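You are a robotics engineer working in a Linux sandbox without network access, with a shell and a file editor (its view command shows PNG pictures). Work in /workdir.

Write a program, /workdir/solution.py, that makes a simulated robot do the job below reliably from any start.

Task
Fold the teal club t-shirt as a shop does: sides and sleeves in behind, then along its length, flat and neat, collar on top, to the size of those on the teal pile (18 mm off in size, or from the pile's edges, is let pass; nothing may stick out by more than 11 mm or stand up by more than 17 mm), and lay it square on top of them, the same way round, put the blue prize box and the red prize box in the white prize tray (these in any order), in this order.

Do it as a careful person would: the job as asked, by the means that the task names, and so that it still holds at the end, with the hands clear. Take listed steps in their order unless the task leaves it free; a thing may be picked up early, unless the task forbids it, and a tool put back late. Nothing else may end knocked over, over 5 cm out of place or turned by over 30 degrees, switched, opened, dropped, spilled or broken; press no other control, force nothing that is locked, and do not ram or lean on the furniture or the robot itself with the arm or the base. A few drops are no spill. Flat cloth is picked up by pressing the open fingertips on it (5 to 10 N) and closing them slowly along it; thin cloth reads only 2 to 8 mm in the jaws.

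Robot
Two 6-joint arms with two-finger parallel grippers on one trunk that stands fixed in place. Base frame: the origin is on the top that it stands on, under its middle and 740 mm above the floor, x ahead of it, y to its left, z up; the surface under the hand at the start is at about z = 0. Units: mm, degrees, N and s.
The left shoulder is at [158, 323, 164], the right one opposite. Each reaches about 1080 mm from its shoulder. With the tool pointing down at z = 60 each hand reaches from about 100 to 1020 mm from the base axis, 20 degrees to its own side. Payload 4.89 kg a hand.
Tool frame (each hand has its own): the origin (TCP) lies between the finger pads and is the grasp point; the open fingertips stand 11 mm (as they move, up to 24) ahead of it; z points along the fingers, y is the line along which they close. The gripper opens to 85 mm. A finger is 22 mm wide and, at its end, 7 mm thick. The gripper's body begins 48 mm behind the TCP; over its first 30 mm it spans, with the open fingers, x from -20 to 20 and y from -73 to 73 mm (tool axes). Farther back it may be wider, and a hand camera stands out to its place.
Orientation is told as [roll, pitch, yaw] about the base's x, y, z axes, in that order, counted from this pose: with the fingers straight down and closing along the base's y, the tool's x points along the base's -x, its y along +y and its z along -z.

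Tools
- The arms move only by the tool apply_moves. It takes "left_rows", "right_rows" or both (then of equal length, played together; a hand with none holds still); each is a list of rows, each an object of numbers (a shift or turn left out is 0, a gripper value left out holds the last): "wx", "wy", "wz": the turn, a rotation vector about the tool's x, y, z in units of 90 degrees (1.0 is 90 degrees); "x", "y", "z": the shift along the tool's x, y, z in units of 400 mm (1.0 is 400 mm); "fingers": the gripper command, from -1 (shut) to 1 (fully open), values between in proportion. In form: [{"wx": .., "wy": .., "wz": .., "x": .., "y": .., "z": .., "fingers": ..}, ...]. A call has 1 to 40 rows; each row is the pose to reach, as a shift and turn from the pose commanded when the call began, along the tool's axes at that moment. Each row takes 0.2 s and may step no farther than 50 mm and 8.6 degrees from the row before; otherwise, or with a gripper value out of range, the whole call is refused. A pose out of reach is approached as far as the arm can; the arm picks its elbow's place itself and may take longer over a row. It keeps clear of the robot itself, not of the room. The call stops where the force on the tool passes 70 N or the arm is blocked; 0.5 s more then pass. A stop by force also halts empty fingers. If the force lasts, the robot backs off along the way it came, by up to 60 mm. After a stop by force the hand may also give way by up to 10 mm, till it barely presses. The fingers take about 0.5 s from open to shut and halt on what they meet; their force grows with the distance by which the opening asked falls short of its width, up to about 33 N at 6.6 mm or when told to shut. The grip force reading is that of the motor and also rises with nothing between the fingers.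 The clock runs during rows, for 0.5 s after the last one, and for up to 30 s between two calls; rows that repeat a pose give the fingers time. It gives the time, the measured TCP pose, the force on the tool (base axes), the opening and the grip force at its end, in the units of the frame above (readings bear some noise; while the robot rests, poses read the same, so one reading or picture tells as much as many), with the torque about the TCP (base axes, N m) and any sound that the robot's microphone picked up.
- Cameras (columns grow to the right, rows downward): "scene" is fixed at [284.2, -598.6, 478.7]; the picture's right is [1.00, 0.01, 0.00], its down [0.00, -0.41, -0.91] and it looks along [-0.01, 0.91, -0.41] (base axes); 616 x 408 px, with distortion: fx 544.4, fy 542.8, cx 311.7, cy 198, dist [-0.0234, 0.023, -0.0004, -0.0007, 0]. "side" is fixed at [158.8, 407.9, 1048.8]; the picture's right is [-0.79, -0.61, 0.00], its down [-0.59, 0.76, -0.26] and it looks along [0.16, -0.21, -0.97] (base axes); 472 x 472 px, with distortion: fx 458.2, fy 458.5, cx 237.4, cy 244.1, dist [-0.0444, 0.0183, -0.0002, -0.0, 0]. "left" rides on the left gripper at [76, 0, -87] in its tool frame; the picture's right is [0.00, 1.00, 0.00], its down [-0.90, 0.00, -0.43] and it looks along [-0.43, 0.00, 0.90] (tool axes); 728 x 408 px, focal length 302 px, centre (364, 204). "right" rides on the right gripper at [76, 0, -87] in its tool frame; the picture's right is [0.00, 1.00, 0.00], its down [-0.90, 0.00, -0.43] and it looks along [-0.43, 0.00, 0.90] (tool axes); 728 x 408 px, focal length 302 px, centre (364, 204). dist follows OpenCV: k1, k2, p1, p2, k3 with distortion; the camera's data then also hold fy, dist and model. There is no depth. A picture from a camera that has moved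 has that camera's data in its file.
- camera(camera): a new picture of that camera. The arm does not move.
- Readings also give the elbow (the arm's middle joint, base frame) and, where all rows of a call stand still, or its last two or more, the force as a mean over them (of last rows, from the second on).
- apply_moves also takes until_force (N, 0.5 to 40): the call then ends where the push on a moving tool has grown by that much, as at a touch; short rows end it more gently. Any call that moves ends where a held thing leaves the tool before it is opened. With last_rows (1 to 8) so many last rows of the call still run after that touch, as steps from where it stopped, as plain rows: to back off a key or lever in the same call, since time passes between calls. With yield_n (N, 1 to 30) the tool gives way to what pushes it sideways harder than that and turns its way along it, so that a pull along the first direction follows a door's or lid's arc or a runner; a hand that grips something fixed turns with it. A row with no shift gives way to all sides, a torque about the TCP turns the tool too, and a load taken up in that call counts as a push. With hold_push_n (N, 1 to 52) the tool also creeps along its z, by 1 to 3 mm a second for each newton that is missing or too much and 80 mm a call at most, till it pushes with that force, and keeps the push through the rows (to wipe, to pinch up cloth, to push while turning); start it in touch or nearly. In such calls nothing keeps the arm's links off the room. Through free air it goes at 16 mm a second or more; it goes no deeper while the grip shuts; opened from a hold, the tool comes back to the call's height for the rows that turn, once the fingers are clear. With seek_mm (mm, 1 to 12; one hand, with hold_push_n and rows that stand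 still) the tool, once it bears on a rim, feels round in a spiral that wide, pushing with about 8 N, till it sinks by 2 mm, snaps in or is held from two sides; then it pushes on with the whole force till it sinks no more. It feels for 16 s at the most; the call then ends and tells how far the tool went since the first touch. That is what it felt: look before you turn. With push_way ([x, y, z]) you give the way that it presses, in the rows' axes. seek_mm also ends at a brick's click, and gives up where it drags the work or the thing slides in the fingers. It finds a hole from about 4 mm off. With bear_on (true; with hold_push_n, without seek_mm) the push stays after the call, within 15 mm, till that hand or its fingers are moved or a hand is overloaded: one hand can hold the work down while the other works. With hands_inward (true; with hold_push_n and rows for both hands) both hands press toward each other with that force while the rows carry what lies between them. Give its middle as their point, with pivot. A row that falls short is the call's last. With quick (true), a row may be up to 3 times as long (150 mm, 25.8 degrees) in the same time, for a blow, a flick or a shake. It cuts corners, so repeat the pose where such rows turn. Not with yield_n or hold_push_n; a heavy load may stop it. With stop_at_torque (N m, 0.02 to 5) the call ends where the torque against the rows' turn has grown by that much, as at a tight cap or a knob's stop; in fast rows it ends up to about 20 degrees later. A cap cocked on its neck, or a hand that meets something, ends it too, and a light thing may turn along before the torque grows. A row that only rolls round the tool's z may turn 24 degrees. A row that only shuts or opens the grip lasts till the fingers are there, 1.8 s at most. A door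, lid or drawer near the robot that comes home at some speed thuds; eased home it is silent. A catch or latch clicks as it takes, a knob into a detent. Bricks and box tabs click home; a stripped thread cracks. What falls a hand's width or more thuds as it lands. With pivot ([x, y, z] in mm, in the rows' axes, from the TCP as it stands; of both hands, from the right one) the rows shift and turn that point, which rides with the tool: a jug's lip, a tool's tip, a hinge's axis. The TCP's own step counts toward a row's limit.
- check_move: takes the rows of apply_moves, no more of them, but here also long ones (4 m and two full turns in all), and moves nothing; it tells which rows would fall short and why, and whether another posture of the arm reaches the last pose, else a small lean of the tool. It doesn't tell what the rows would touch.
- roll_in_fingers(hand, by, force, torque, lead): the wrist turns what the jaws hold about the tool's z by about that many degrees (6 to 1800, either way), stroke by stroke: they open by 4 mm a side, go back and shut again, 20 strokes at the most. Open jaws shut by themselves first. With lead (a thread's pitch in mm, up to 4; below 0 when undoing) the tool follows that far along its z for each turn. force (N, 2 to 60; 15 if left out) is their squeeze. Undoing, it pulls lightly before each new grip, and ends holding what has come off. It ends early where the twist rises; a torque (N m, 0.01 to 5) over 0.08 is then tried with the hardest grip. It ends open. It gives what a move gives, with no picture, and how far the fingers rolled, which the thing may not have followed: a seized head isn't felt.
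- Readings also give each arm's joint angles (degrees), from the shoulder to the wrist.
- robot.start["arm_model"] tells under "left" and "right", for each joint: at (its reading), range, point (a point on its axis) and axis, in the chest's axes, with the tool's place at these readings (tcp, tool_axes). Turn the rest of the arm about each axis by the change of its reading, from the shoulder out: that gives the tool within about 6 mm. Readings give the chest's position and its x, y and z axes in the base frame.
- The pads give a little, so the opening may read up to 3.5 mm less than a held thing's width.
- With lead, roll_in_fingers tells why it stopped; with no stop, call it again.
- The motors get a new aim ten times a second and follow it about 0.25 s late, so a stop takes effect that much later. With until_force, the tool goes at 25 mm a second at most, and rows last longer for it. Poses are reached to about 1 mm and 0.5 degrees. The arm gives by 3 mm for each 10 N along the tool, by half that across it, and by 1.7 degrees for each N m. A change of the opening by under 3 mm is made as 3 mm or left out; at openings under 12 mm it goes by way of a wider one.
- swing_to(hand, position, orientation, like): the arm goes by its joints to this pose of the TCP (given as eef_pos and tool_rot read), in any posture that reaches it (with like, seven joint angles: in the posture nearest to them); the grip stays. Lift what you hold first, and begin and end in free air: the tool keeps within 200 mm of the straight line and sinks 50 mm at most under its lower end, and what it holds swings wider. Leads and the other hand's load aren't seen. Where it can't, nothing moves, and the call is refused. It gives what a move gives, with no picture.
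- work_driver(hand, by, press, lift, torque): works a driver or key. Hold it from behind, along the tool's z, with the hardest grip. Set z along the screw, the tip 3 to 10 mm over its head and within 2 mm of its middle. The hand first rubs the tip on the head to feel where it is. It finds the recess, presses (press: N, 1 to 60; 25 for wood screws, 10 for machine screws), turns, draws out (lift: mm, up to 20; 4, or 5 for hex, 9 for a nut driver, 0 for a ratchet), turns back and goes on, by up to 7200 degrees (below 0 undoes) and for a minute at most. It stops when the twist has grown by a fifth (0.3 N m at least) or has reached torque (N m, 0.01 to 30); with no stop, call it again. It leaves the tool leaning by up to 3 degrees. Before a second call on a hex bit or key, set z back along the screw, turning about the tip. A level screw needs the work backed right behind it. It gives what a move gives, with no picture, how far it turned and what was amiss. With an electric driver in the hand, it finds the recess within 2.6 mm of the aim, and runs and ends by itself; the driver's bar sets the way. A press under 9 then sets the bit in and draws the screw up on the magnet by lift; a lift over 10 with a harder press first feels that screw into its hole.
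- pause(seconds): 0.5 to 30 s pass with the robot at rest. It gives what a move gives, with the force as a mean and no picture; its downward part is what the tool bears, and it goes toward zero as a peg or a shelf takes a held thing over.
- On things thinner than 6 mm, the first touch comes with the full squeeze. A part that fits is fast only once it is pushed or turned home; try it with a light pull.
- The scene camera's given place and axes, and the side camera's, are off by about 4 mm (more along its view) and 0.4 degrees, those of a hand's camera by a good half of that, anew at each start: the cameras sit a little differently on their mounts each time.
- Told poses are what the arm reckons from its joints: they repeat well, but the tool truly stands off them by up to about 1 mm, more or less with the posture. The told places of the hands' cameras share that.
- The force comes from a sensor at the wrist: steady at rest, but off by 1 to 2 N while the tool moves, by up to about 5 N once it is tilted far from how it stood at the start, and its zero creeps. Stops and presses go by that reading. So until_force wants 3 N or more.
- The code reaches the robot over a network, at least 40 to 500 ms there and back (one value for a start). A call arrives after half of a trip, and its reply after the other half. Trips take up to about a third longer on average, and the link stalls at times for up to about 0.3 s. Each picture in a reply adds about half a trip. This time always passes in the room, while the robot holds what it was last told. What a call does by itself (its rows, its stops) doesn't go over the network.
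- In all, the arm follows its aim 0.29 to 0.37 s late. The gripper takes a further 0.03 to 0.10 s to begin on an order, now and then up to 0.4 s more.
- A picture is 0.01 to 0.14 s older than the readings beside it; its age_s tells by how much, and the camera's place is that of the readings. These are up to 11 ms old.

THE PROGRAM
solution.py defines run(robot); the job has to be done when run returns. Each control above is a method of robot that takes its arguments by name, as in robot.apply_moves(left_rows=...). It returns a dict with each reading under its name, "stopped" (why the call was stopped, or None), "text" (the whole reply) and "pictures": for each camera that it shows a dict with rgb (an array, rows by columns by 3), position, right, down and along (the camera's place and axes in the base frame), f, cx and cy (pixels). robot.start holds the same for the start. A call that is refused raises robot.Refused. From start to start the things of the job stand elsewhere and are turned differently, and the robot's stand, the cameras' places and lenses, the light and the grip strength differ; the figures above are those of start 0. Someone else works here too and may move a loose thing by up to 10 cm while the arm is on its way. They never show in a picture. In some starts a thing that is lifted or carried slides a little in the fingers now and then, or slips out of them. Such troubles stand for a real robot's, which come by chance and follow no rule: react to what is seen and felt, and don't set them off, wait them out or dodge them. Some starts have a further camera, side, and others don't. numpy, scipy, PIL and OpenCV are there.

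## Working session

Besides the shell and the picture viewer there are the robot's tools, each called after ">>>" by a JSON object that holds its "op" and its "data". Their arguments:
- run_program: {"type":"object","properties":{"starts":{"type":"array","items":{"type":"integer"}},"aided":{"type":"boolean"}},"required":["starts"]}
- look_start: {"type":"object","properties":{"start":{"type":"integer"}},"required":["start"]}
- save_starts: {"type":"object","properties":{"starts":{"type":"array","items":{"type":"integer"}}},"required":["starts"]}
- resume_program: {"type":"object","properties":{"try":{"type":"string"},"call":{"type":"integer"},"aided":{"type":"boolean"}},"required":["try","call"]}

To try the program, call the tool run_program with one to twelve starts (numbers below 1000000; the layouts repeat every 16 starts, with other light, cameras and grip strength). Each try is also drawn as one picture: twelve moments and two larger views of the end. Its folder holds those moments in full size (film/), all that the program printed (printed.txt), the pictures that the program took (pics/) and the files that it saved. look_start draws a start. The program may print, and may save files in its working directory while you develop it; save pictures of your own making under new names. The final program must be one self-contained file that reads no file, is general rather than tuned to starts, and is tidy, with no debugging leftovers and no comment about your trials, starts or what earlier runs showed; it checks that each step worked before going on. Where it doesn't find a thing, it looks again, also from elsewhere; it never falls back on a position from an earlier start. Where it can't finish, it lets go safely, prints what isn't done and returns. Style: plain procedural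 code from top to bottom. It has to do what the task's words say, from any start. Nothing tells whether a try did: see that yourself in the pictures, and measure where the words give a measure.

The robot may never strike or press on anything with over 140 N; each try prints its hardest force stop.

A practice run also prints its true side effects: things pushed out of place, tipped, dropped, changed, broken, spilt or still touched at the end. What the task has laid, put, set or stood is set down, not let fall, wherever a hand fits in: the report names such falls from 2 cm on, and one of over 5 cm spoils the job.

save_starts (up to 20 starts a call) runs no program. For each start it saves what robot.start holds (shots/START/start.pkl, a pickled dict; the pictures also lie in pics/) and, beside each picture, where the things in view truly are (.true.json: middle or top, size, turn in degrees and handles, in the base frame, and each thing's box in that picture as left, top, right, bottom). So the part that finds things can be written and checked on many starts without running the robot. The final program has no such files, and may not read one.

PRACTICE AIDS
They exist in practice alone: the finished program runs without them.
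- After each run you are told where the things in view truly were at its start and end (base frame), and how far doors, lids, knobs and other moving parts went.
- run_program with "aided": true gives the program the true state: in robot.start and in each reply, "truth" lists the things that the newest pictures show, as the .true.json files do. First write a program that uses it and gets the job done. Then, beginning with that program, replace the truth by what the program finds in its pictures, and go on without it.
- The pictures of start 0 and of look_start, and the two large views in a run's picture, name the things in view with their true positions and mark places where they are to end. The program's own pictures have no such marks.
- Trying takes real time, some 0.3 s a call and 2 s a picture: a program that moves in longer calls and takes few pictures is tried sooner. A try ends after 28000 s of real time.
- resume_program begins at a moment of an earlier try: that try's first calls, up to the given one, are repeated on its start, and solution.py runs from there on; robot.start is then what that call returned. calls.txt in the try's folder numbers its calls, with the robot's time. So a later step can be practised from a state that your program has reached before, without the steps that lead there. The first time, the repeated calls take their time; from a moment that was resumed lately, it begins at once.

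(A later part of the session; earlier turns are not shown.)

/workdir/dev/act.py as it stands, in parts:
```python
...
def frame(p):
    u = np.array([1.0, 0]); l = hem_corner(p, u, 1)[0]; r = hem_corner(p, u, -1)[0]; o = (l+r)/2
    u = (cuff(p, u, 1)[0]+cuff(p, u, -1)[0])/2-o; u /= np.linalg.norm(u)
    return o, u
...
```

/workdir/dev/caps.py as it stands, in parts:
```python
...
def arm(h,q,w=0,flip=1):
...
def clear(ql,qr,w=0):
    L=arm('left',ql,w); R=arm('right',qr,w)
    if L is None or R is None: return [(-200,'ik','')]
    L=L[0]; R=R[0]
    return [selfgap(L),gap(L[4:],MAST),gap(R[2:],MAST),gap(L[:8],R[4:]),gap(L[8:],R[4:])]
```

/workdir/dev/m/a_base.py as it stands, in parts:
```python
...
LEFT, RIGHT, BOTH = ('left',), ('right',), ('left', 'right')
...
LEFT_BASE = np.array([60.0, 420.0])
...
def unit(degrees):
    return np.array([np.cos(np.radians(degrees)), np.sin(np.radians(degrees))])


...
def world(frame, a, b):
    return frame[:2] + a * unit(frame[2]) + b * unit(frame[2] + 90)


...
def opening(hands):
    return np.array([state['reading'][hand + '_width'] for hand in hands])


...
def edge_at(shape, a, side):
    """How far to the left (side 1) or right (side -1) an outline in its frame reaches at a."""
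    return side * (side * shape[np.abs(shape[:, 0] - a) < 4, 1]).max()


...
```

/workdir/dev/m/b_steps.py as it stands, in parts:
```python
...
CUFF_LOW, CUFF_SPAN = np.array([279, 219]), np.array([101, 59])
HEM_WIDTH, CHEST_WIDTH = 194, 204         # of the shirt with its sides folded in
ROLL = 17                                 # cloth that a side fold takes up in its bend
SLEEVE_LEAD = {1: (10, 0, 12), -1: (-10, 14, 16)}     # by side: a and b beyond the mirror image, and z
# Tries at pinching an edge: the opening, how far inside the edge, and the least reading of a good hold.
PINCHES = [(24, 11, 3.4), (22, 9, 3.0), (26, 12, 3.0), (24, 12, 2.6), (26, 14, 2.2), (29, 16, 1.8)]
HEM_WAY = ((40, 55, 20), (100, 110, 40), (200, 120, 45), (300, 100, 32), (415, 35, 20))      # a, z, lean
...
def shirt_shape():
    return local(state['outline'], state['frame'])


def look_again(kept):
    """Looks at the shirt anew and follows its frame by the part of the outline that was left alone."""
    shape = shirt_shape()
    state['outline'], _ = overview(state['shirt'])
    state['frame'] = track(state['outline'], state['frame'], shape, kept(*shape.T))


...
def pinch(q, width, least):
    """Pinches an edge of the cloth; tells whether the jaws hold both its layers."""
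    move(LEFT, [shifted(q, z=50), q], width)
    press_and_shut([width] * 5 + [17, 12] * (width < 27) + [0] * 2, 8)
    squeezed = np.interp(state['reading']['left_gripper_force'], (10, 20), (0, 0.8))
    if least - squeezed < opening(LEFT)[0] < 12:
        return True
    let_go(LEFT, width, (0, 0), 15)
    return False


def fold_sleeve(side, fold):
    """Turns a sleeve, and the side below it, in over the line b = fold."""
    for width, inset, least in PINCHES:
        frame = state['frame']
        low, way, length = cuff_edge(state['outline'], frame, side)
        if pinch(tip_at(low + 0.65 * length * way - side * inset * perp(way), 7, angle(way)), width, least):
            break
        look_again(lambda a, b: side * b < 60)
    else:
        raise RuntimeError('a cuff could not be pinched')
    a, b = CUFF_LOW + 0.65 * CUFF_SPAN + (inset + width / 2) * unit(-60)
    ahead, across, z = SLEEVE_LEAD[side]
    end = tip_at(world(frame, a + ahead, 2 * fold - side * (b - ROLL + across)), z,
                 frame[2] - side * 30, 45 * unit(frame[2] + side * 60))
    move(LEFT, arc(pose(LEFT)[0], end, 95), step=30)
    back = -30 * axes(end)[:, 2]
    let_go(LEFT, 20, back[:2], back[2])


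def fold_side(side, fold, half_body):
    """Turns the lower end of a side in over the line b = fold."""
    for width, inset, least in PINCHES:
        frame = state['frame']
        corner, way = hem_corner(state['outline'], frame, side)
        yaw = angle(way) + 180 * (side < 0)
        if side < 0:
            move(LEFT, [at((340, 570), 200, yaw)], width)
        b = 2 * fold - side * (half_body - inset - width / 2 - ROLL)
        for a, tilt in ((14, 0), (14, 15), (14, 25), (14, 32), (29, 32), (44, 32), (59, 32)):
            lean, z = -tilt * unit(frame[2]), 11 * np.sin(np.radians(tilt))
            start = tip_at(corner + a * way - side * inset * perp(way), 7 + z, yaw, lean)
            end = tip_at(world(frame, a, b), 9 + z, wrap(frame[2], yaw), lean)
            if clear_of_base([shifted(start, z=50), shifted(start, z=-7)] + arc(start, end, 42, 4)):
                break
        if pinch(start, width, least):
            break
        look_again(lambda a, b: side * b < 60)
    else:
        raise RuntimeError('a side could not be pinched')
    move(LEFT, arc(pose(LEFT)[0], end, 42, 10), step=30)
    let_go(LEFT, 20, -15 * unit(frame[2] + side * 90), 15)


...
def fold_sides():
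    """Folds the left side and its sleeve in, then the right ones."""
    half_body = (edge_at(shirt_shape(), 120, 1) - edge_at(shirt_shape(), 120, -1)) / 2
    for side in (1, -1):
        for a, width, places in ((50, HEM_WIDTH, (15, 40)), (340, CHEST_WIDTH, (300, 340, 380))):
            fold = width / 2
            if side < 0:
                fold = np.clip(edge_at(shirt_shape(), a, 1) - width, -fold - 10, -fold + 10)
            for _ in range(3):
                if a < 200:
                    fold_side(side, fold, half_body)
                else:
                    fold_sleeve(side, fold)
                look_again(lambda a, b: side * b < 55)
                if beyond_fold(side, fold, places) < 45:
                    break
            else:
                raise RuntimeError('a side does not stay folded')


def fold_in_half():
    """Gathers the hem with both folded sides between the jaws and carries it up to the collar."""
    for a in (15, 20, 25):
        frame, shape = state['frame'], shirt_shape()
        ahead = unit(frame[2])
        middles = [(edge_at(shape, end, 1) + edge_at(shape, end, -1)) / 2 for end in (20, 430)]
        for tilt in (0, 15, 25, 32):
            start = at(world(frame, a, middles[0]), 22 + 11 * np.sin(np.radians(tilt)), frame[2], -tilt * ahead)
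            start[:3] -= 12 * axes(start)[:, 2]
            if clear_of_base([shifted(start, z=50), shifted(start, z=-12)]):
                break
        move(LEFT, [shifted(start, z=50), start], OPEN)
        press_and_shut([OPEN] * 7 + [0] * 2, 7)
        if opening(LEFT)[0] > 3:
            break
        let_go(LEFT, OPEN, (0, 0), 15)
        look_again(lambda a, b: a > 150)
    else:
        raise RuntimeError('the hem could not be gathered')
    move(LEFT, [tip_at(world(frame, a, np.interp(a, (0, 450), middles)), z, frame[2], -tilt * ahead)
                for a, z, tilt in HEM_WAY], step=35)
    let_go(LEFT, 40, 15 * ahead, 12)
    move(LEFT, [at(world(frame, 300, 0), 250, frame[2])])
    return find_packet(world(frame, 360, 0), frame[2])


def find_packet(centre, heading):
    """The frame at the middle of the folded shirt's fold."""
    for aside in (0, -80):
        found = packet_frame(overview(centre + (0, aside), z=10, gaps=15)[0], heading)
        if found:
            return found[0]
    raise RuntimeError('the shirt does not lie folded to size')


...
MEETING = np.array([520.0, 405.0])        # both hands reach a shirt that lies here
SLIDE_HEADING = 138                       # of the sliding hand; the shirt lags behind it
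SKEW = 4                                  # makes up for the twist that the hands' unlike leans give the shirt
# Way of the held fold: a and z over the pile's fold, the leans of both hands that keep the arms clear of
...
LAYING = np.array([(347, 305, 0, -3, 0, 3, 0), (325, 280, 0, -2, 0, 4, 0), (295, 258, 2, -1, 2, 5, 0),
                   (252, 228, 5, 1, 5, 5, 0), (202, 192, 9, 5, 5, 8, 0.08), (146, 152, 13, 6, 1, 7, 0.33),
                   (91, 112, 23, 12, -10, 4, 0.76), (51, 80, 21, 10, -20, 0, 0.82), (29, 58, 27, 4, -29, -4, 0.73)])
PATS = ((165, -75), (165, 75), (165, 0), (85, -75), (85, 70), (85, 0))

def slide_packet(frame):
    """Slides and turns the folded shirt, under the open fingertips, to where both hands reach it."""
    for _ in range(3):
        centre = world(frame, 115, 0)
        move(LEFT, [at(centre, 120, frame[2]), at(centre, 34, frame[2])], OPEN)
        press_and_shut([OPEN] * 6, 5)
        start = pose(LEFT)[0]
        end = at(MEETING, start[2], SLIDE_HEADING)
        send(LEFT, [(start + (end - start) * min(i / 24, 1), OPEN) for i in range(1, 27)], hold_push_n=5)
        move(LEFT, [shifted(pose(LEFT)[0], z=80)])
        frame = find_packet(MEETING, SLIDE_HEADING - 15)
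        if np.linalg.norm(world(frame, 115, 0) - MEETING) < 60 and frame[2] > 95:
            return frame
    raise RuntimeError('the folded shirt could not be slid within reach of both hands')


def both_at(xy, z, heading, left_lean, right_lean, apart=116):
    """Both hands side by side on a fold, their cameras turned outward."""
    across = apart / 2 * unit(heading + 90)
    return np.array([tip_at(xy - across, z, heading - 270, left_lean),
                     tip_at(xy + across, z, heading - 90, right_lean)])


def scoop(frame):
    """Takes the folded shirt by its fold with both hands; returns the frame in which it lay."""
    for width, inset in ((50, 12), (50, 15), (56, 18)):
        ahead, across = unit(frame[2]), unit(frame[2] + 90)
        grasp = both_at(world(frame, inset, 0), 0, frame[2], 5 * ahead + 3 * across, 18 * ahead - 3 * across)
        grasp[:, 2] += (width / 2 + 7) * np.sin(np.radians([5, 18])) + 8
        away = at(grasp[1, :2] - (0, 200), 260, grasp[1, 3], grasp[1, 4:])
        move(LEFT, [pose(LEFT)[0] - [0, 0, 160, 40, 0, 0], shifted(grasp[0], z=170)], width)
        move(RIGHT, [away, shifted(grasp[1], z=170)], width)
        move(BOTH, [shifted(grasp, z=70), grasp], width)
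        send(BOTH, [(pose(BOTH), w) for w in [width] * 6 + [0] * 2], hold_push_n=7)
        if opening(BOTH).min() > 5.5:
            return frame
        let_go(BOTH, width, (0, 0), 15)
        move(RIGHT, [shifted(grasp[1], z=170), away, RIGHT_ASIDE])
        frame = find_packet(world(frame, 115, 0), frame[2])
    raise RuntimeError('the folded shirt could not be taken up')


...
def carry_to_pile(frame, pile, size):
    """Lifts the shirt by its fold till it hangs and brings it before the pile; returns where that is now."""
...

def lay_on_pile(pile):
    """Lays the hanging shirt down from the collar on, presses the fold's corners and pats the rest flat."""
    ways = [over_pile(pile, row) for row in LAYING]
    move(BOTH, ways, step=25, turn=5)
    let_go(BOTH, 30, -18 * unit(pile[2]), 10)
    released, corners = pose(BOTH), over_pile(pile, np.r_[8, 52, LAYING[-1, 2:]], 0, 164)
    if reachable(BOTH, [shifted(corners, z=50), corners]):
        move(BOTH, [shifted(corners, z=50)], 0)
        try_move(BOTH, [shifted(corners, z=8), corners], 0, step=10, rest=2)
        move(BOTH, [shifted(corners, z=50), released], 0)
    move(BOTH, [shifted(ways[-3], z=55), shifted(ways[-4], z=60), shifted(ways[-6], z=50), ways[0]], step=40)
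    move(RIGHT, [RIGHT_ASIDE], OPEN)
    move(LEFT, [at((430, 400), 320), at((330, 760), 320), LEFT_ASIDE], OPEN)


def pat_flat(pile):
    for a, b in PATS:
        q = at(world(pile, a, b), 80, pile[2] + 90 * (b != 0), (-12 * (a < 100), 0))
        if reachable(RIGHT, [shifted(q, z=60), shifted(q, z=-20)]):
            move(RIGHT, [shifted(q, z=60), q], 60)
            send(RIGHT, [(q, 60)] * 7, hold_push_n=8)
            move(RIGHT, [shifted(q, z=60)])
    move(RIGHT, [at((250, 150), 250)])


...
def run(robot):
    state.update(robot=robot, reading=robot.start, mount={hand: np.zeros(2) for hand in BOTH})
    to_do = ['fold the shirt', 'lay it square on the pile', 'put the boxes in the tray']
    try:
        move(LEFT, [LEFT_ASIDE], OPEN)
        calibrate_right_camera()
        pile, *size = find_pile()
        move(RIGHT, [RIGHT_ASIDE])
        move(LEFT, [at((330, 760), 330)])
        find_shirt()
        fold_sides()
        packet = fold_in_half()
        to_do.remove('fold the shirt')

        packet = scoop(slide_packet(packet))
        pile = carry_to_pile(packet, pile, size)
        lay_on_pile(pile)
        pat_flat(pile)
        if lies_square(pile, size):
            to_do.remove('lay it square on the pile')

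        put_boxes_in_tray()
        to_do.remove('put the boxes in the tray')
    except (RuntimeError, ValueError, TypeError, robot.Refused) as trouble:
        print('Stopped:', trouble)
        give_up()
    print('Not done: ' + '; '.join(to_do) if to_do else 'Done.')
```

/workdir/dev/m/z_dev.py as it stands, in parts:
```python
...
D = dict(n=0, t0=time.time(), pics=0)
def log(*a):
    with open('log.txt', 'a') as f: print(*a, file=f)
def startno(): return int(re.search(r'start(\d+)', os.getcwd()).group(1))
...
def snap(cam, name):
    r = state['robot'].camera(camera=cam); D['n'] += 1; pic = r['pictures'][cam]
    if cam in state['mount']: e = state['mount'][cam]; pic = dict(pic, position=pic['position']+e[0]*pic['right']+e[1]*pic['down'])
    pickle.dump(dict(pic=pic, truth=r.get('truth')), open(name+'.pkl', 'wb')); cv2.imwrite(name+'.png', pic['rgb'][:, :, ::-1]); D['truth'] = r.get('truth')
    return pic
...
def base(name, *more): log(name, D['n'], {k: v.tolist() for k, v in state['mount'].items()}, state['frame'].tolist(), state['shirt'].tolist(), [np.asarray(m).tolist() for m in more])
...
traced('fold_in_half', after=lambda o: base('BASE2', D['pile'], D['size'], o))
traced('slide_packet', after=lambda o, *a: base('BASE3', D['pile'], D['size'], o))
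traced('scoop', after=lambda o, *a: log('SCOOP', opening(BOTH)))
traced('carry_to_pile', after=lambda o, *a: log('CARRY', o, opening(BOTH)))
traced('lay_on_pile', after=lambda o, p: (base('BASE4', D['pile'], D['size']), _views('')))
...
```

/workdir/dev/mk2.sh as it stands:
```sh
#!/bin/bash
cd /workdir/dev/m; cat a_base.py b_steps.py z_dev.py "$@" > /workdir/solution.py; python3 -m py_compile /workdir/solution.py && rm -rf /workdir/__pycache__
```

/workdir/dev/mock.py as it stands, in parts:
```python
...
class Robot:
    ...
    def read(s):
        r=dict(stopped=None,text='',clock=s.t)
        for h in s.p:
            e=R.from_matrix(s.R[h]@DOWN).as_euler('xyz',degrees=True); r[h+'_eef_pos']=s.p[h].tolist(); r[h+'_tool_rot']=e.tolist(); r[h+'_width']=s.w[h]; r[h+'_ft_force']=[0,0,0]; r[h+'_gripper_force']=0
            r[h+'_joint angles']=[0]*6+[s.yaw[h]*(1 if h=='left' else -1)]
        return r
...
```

```bash
cd /workdir/dev/m; python3 - <<'E'
s=open('b_steps.py').read()
def rep(a,b):
    global s
    assert s.count(a)==1,(s.count(a),a); s=s.replace(a,b)
rep("HEM_WIDTH, CHEST_WIDTH = 194, 204 ","HEM_WIDTH, CHEST_WIDTH = 194, 208 ")
rep("SLEEVE_LEAD = {1: (10, 0, 12), -1: (-10, 14, 16)}     # by side: a and b beyond the mirror image, and z\n",
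    "FIRST_SIDE = -1                           # 1 is the left side, -1 the right\nSLEEVE_LEADS = ((10, 0, 12), (-8, 14, 16))    # first and second sleeve: a and b beyond the mirror image, and z\nSEAM_HOLD = 1.4\n")
rep("ahead, across, z = SLEEVE_LEAD[side]","ahead, across, z = SLEEVE_LEADS[side != FIRST_SIDE]")
rep('''        if pinch(start, width, least):
            break
        look_again(lambda a, b: side * b < 60)
    else:
        raise RuntimeError('a side could''','''        if pinch(start, width, min(least, SEAM_HOLD)):
            break
        look_again(lambda a, b: side * b < 60)
    else:
        raise RuntimeError('a side could''')
rep('''    """Folds the left side and its sleeve in, then the right ones."""''','''    """Folds one side and its sleeve in, then the other ones, so far that the width comes right."""''')
rep("for side in (1, -1):\n        for a, width, places","for side in (FIRST_SIDE, -FIRST_SIDE):\n        for a, width, places")
rep('''            fold = width / 2
            if side < 0:
                fold = np.clip(edge_at(shirt_shape(), a, 1) - width, -fold - 10, -fold + 10)
''','''            fold = side * width / 2
            if side != FIRST_SIDE:
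                fold += np.clip(edge_at(shirt_shape(), a, -side) + fold, -10, 10)
''')
rep("least - squeezed < opening","max(least - squeezed, 1.2) < opening")
rep('''    """The frame at the middle of the folded shirt's fold."""''','''    """The frame at the middle of the folded shirt's fold, and its length."""''')
rep('''            return found[0]
    raise RuntimeError('the shirt does not''','''            return found[:2]
    raise RuntimeError('the shirt does not''')
rep("return find_packet(world(frame, 360, 0), frame[2])","return find_packet(world(frame, 360, 0), frame[2])[0]")
rep("frame = find_packet(MEETING, SLIDE_HEADING - 15)","frame, length = find_packet(MEETING, SLIDE_HEADING - 15)")
rep('''and frame[2] > 95:
            return frame''','''and frame[2] > 100:
            return frame, length''')
rep("frame = find_packet(world(frame, 115, 0), frame[2])","frame, _ = find_packet(world(frame, 115, 0), frame[2])")
rep("SKEW = 4 ","SKEW = 2 ")
rep("PATS = (","SCOOP_LEANS = np.array([(5, 3), (18, -3)])     # along a and b, of the left and the right hand\nPATS = (")
rep('''        ahead, across = unit(frame[2]), unit(frame[2] + 90)
        grasp = both_at(world(frame, inset, 0), 0, frame[2], 5 * ahead + 3 * across, 18 * ahead - 3 * across)
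        grasp[:, 2] += (width / 2 + 7) * np.sin(np.radians([5, 18])) + 8
''','''        leans = SCOOP_LEANS @ [unit(frame[2]), unit(frame[2] + 90)]
        grasp = both_at(world(frame, inset, 0), 8, frame[2], *leans)
        grasp[:, 2] += (width / 2 + 7) * np.sin(np.radians(SCOOP_LEANS[:, 0]))
''')
rep("hold_push_n=7)\n        if opening(BOTH).min() > 5.5","hold_push_n=8)\n        if opening(BOTH).min() > 5")
rep('''def lay_on_pile(pile):
    """Lays the hanging shirt down from the collar on, presses the fold's corners and pats the rest flat."""''','''def place_on(pile, length):
    """Where the fold of a shirt this long has to lie to be centred on the pile and off the left arm's base."""
    along = -7 - (max(length, 470 - length) - 239) / 2
    aside = np.clip(LEFT_BASE[1] - 212 - world(pile, 115, 0)[1], -5, 0)
    return np.r_[world(pile, max(along, -15), aside), pile[2]]


def lay_on_pile(pile):
    """Lays the hanging shirt down from the collar on and presses the corners of its fold."""''')
rep('''        packet = scoop(slide_packet(packet))
        pile = carry_to_pile(packet, pile, size)
        lay_on_pile(pile)
        pat_flat(pile)
''','''        packet, length = slide_packet(packet)
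        packet = scoop(packet)
        pile = carry_to_pile(packet, pile, size)
        lay_on_pile(place_on(pile, length))
        pat_flat(pile)
''')
rep("np.r_[8, 52, LAYING","np.r_[15, 52, LAYING")
open('b_steps.py','w').write(s)
s=open('z_dev.py').read()
rep("base('BASE3', D['pile'], D['size'], o))","base('BASE3', D['pile'], D['size'], o[0]))")
rep("log('CARRY', o, opening(BOTH))","(log('CARRY', o, opening(BOTH)), snap('left', 'hangleft'))")
open('z_dev.py','w').write(s)
E
cat > x4.py <<'E'
_run = run
def run(robot):
    k = startno() % 16
    if k % 2: globals().update(SEAM_HOLD=2.7)
    if k // 2 % 2: globals().update(SCOOP_LEANS=np.array([(10, 6), (18, -5)]))
    if k // 4 % 2: globals().update(HEM_WAY=((40, 55, 20), (100, 100, 40), (200, 105, 45), (300, 85, 32), (403, 35, 20)))
    log('VARIANT', SEAM_HOLD, SCOOP_LEANS.tolist(), HEM_WAY)
    _run(robot)
E
cd /workdir; python3 - <<'E'
N={}; exec(open('/workdir/dev/m/a_base.py').read()+open('/workdir/dev/m/b_steps.py').read(),N)
exec(open('/workdir/dev/caps.py').read())
for h in (105,112,122,132):
  c=np.array((520,405))+(-10*(122-h)/10,0); f=np.r_[c-115*unit(h),h]; u,v=unit(h),unit(h+90); s=''
  for l in ((5,3,18,-3),(10,6,18,-5)):
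    g=N['both_at'](N['world'](f,12,0),10,h,l[0]*u+l[1]*v,l[2]*u+l[3]*v); A=arm('left',g[0],50)[0]
    s+=' | %s maxx %.0f'%('%.0f %s/%s'%min(clear(*g,50)),max(p[1][:,0].max()+p[2] for p in A))
  print(h,s)
for x,y,t in ((32,177,3),(82,218,2),(89,214,1),(82,217,5),(85,198,4),(86,206,-2),(87,190,3),(80,193,-2)):
  for L in (239,255):
    pile=N['place_on'](np.r_[np.array([x,y])-115*unit(t),t],L)
    print((x,y,t),L,['%.0f%s/%s'%min(clear(*N['over_pile'](pile,r))) for r in N['LAYING'][3:]],'%.0f%s/%s'%min(clear(*N['over_pile'](pile,np.r_[15,52,N['LAYING'][-1,2:]],0,164))))
E
bash dev/mk2.sh x4.py; python3 dev/mock.py 6 70 | grep -v -E "^(PIC|SHAPE|BASE)" | tail -22
```

```text
105  | 1 w1/w3 maxx 696 | 3 w1/w2 maxx 704
112  | 10 w1/w3 maxx 710 | 11 w1/w2 maxx 720
122  | 23 w1/w3 maxx 726 | 23 w1/w3 maxx 737
132  | 37 w1/w3 maxx 737 | 35 w1/w3 maxx 748
(32, 177, 3) 239 ['41w3/w3', '40w3/w3', '40cam/sh', '38cam/sh', '27w1/w3', '34w1/w3'] 18cam/mast
(32, 177, 3) 255 ['41w3/w3', '40w3/w3', '38w1/mast', '40cam/sh', '18w1/w3', '28w1/w3'] 19cam/mast
(82, 218, 2) 239 ['41w3/w3', '40w3/w3', '40w3/w3', '41cam/sh', '35cam/sh', '41cam/sh'] 27cam/brk
(82, 218, 2) 255 ['41w3/w3', '40w3/w3', '40w3/w3', '39cam/sh', '35cam/sh', '44cam/sh'] 27cam/mast
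(89, 214, 1) 239 ['41w3/w3', '40w3/w3', '39w3/w3', '44grip/grip', '36cam/sh', '39cam/sh'] 24cam/brk
(89, 214, 1) 255 ['41w3/w3', '40w3/w3', '39w3/w3', '42cam/sh', '35cam/sh', '41cam/sh'] 27cam/mast
(82, 217, 5) 239 ['41w3/w3', '40w3/w3', '42w3/w3', '37cam/sh', '35cam/sh', '45cam/sh'] 26cam/brk
(82, 217, 5) 255 ['41w3/w3', '40w3/w3', '42w3/w3', '36cam/sh', '35cam/sh', '49cam/sh'] 30cam/brk
(85, 198, 4) 239 ['41w3/w3', '40w3/w3', '41w3/w3', '39cam/sh', '35cam/sh', '47cam/sh'] 28cam/brk
(85, 198, 4) 255 ['41w3/w3', '40w3/w3', '41w3/w3', '37cam/sh', '35cam/sh', '50cam/sh'] 31cam/brk
(86, 206, -2) 239 ['41w3/w3', '39w3/w3', '37w3/w3', '40grip/grip', '37cam/sh', '37cam/sh'] 23cam/mast
(86, 206, -2) 255 ['41w3/w3', '39w3/w3', '37w3/w3', '40grip/grip', '36cam/sh', '40cam/sh'] 20cam/mast
(87, 190, 3) 239 ['41w3/w3', '40w3/w3', '41w3/w3', '41cam/sh', '36cam/sh', '47cam/sh'] 28cam/brk
(87, 190, 3) 255 ['41w3/w3', '40w3/w3', '41w3/w3', '39cam/sh', '36cam/sh', '51cam/sh'] 30cam/mast
(80, 193, -2) 239 ['41w3/w3', '39w3/w3', '38w3/w3', '41grip/grip', '37cam/sh', '42cam/sh'] 20cam/mast
(80, 193, -2) 255 ['41w3/w3', '39w3/w3', '38w3/w3', '41grip/grip', '36cam/sh', '45cam/sh'] 17cam/mast
PILE (array([-32.34555196, 206.96869112,  -2.98126884]), np.float64(233.4958747710855), np.float64(206.86098445095527)) ([84, 201, 31], -93, array([-1.165e+02, -1.000e-01]), np.float64(0.0))
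MOUNT {'left': array([ 0.07648482, -0.45788609]), 'right': array([0., 0.])} FRAME [ 1.90134685e+02  6.25249627e+02 -4.96691188e-02] 15:180/-181 60:181/-180 120:181/-181 180:181/-181 240:181/-181 300:2
PINCH 24 True [3.6] 0
PINCH 24 True [3.6] 0
PINCH 24 True [3.6] 0
PINCH 24 True [3.6] 0
STRIP 15:180/-181 60:181/-180 120:181/-181 180:181/-181 240:181/-181 300:235/-235 360:272/-272 420:199/-211 450:159/-158 a -2..495
PACKET [4.34134549e+02 6.24937547e+02 7.33148120e-15] 231.00000000000003 208.00000000000006
PACKET [582.82455903 307.87014458 123.20172694] 232.72917203713715 208.27933910260774
SCOOP [7.2 7.2]
CARRY [-32.34555196 206.96869112  -2.98126884] [7.2 7.2]
TOP released None
END None
ENDp None
SQUARE True
FAIL Traceback (most recent call last):
  File "<string>", line 793, in run
  File "<string>", line 753, in put_boxes_in_tray
RuntimeError: the boxes could not be put in the tray

Stopped: the boxes could not be put in the tray
Not done: put the boxes in the tray
```

```bash
cd /workdir; ls; ls dev dev/m; cat dev/mk2.sh; cat dev/m/x4.py; wc -l dev/m/*.py solution.py
```

```text
dev
pics
runs
shots
solution.py
start0
v
dev:
act.py
act2.py
act3.py
act4.py
act5.py
caps.py
corners.py
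e1.py
e10.py
e11.py
e12.py
e2.py
e3.py
e4.py
e5.py
e6.py
e7.py
e8.py
e9.py
endv.py
film.py
g1.py
g2.py
g2b.py
g2c.py
g3.py
grips.py
h1.py
hang.py
kin.py
lay.py
lay2.py
lay3.py
lay4.py
lib.py
m
m1.py
m2.py
mk.sh
mk2.sh
mock.py
ov.py
p1.py
p2.py
p3.py
p4.py
p5.py
p6.py
p7.py
p8.py
pin.py
seam.py
st.py
t1.py
t2.py
t3.py
t4.py
t5.py
things.py
tile.py
tops.py
trk.py
vis.py
wv.py

dev/m:
a_base.py
a_base_031.txt
b_steps.py
b_steps_020.txt
b_steps_031.txt
r1.py
x1.py
x2.py
x3.py
x4.py
z_dev.py
#!/bin/bash
cd /workdir/dev/m; cat a_base.py b_steps.py z_dev.py "$@" > /workdir/solution.py; python3 -m py_compile /workdir/solution.py && rm -rf /workdir/__pycache__
_run = run
def run(robot):
    k = startno() % 16
    if k % 2: globals().update(SEAM_HOLD=2.7)
    if k // 2 % 2: globals().update(SCOOP_LEANS=np.array([(10, 6), (18, -5)]))
    if k // 4 % 2: globals().update(HEM_WAY=((40, 55, 20), (100, 100, 40), (200, 105, 45), (300, 85, 32), (403, 35, 20)))
    log('VARIANT', SEAM_HOLD, SCOOP_LEANS.tolist(), HEM_WAY)
    _run(robot)
  318 dev/m/a_base.py
  480 dev/m/b_steps.py
   50 dev/m/r1.py
   40 dev/m/x1.py
   42 dev/m/x2.py
   54 dev/m/x3.py
    8 dev/m/x4.py
   89 dev/m/z_dev.py
  895 solution.py
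 1976 total
```

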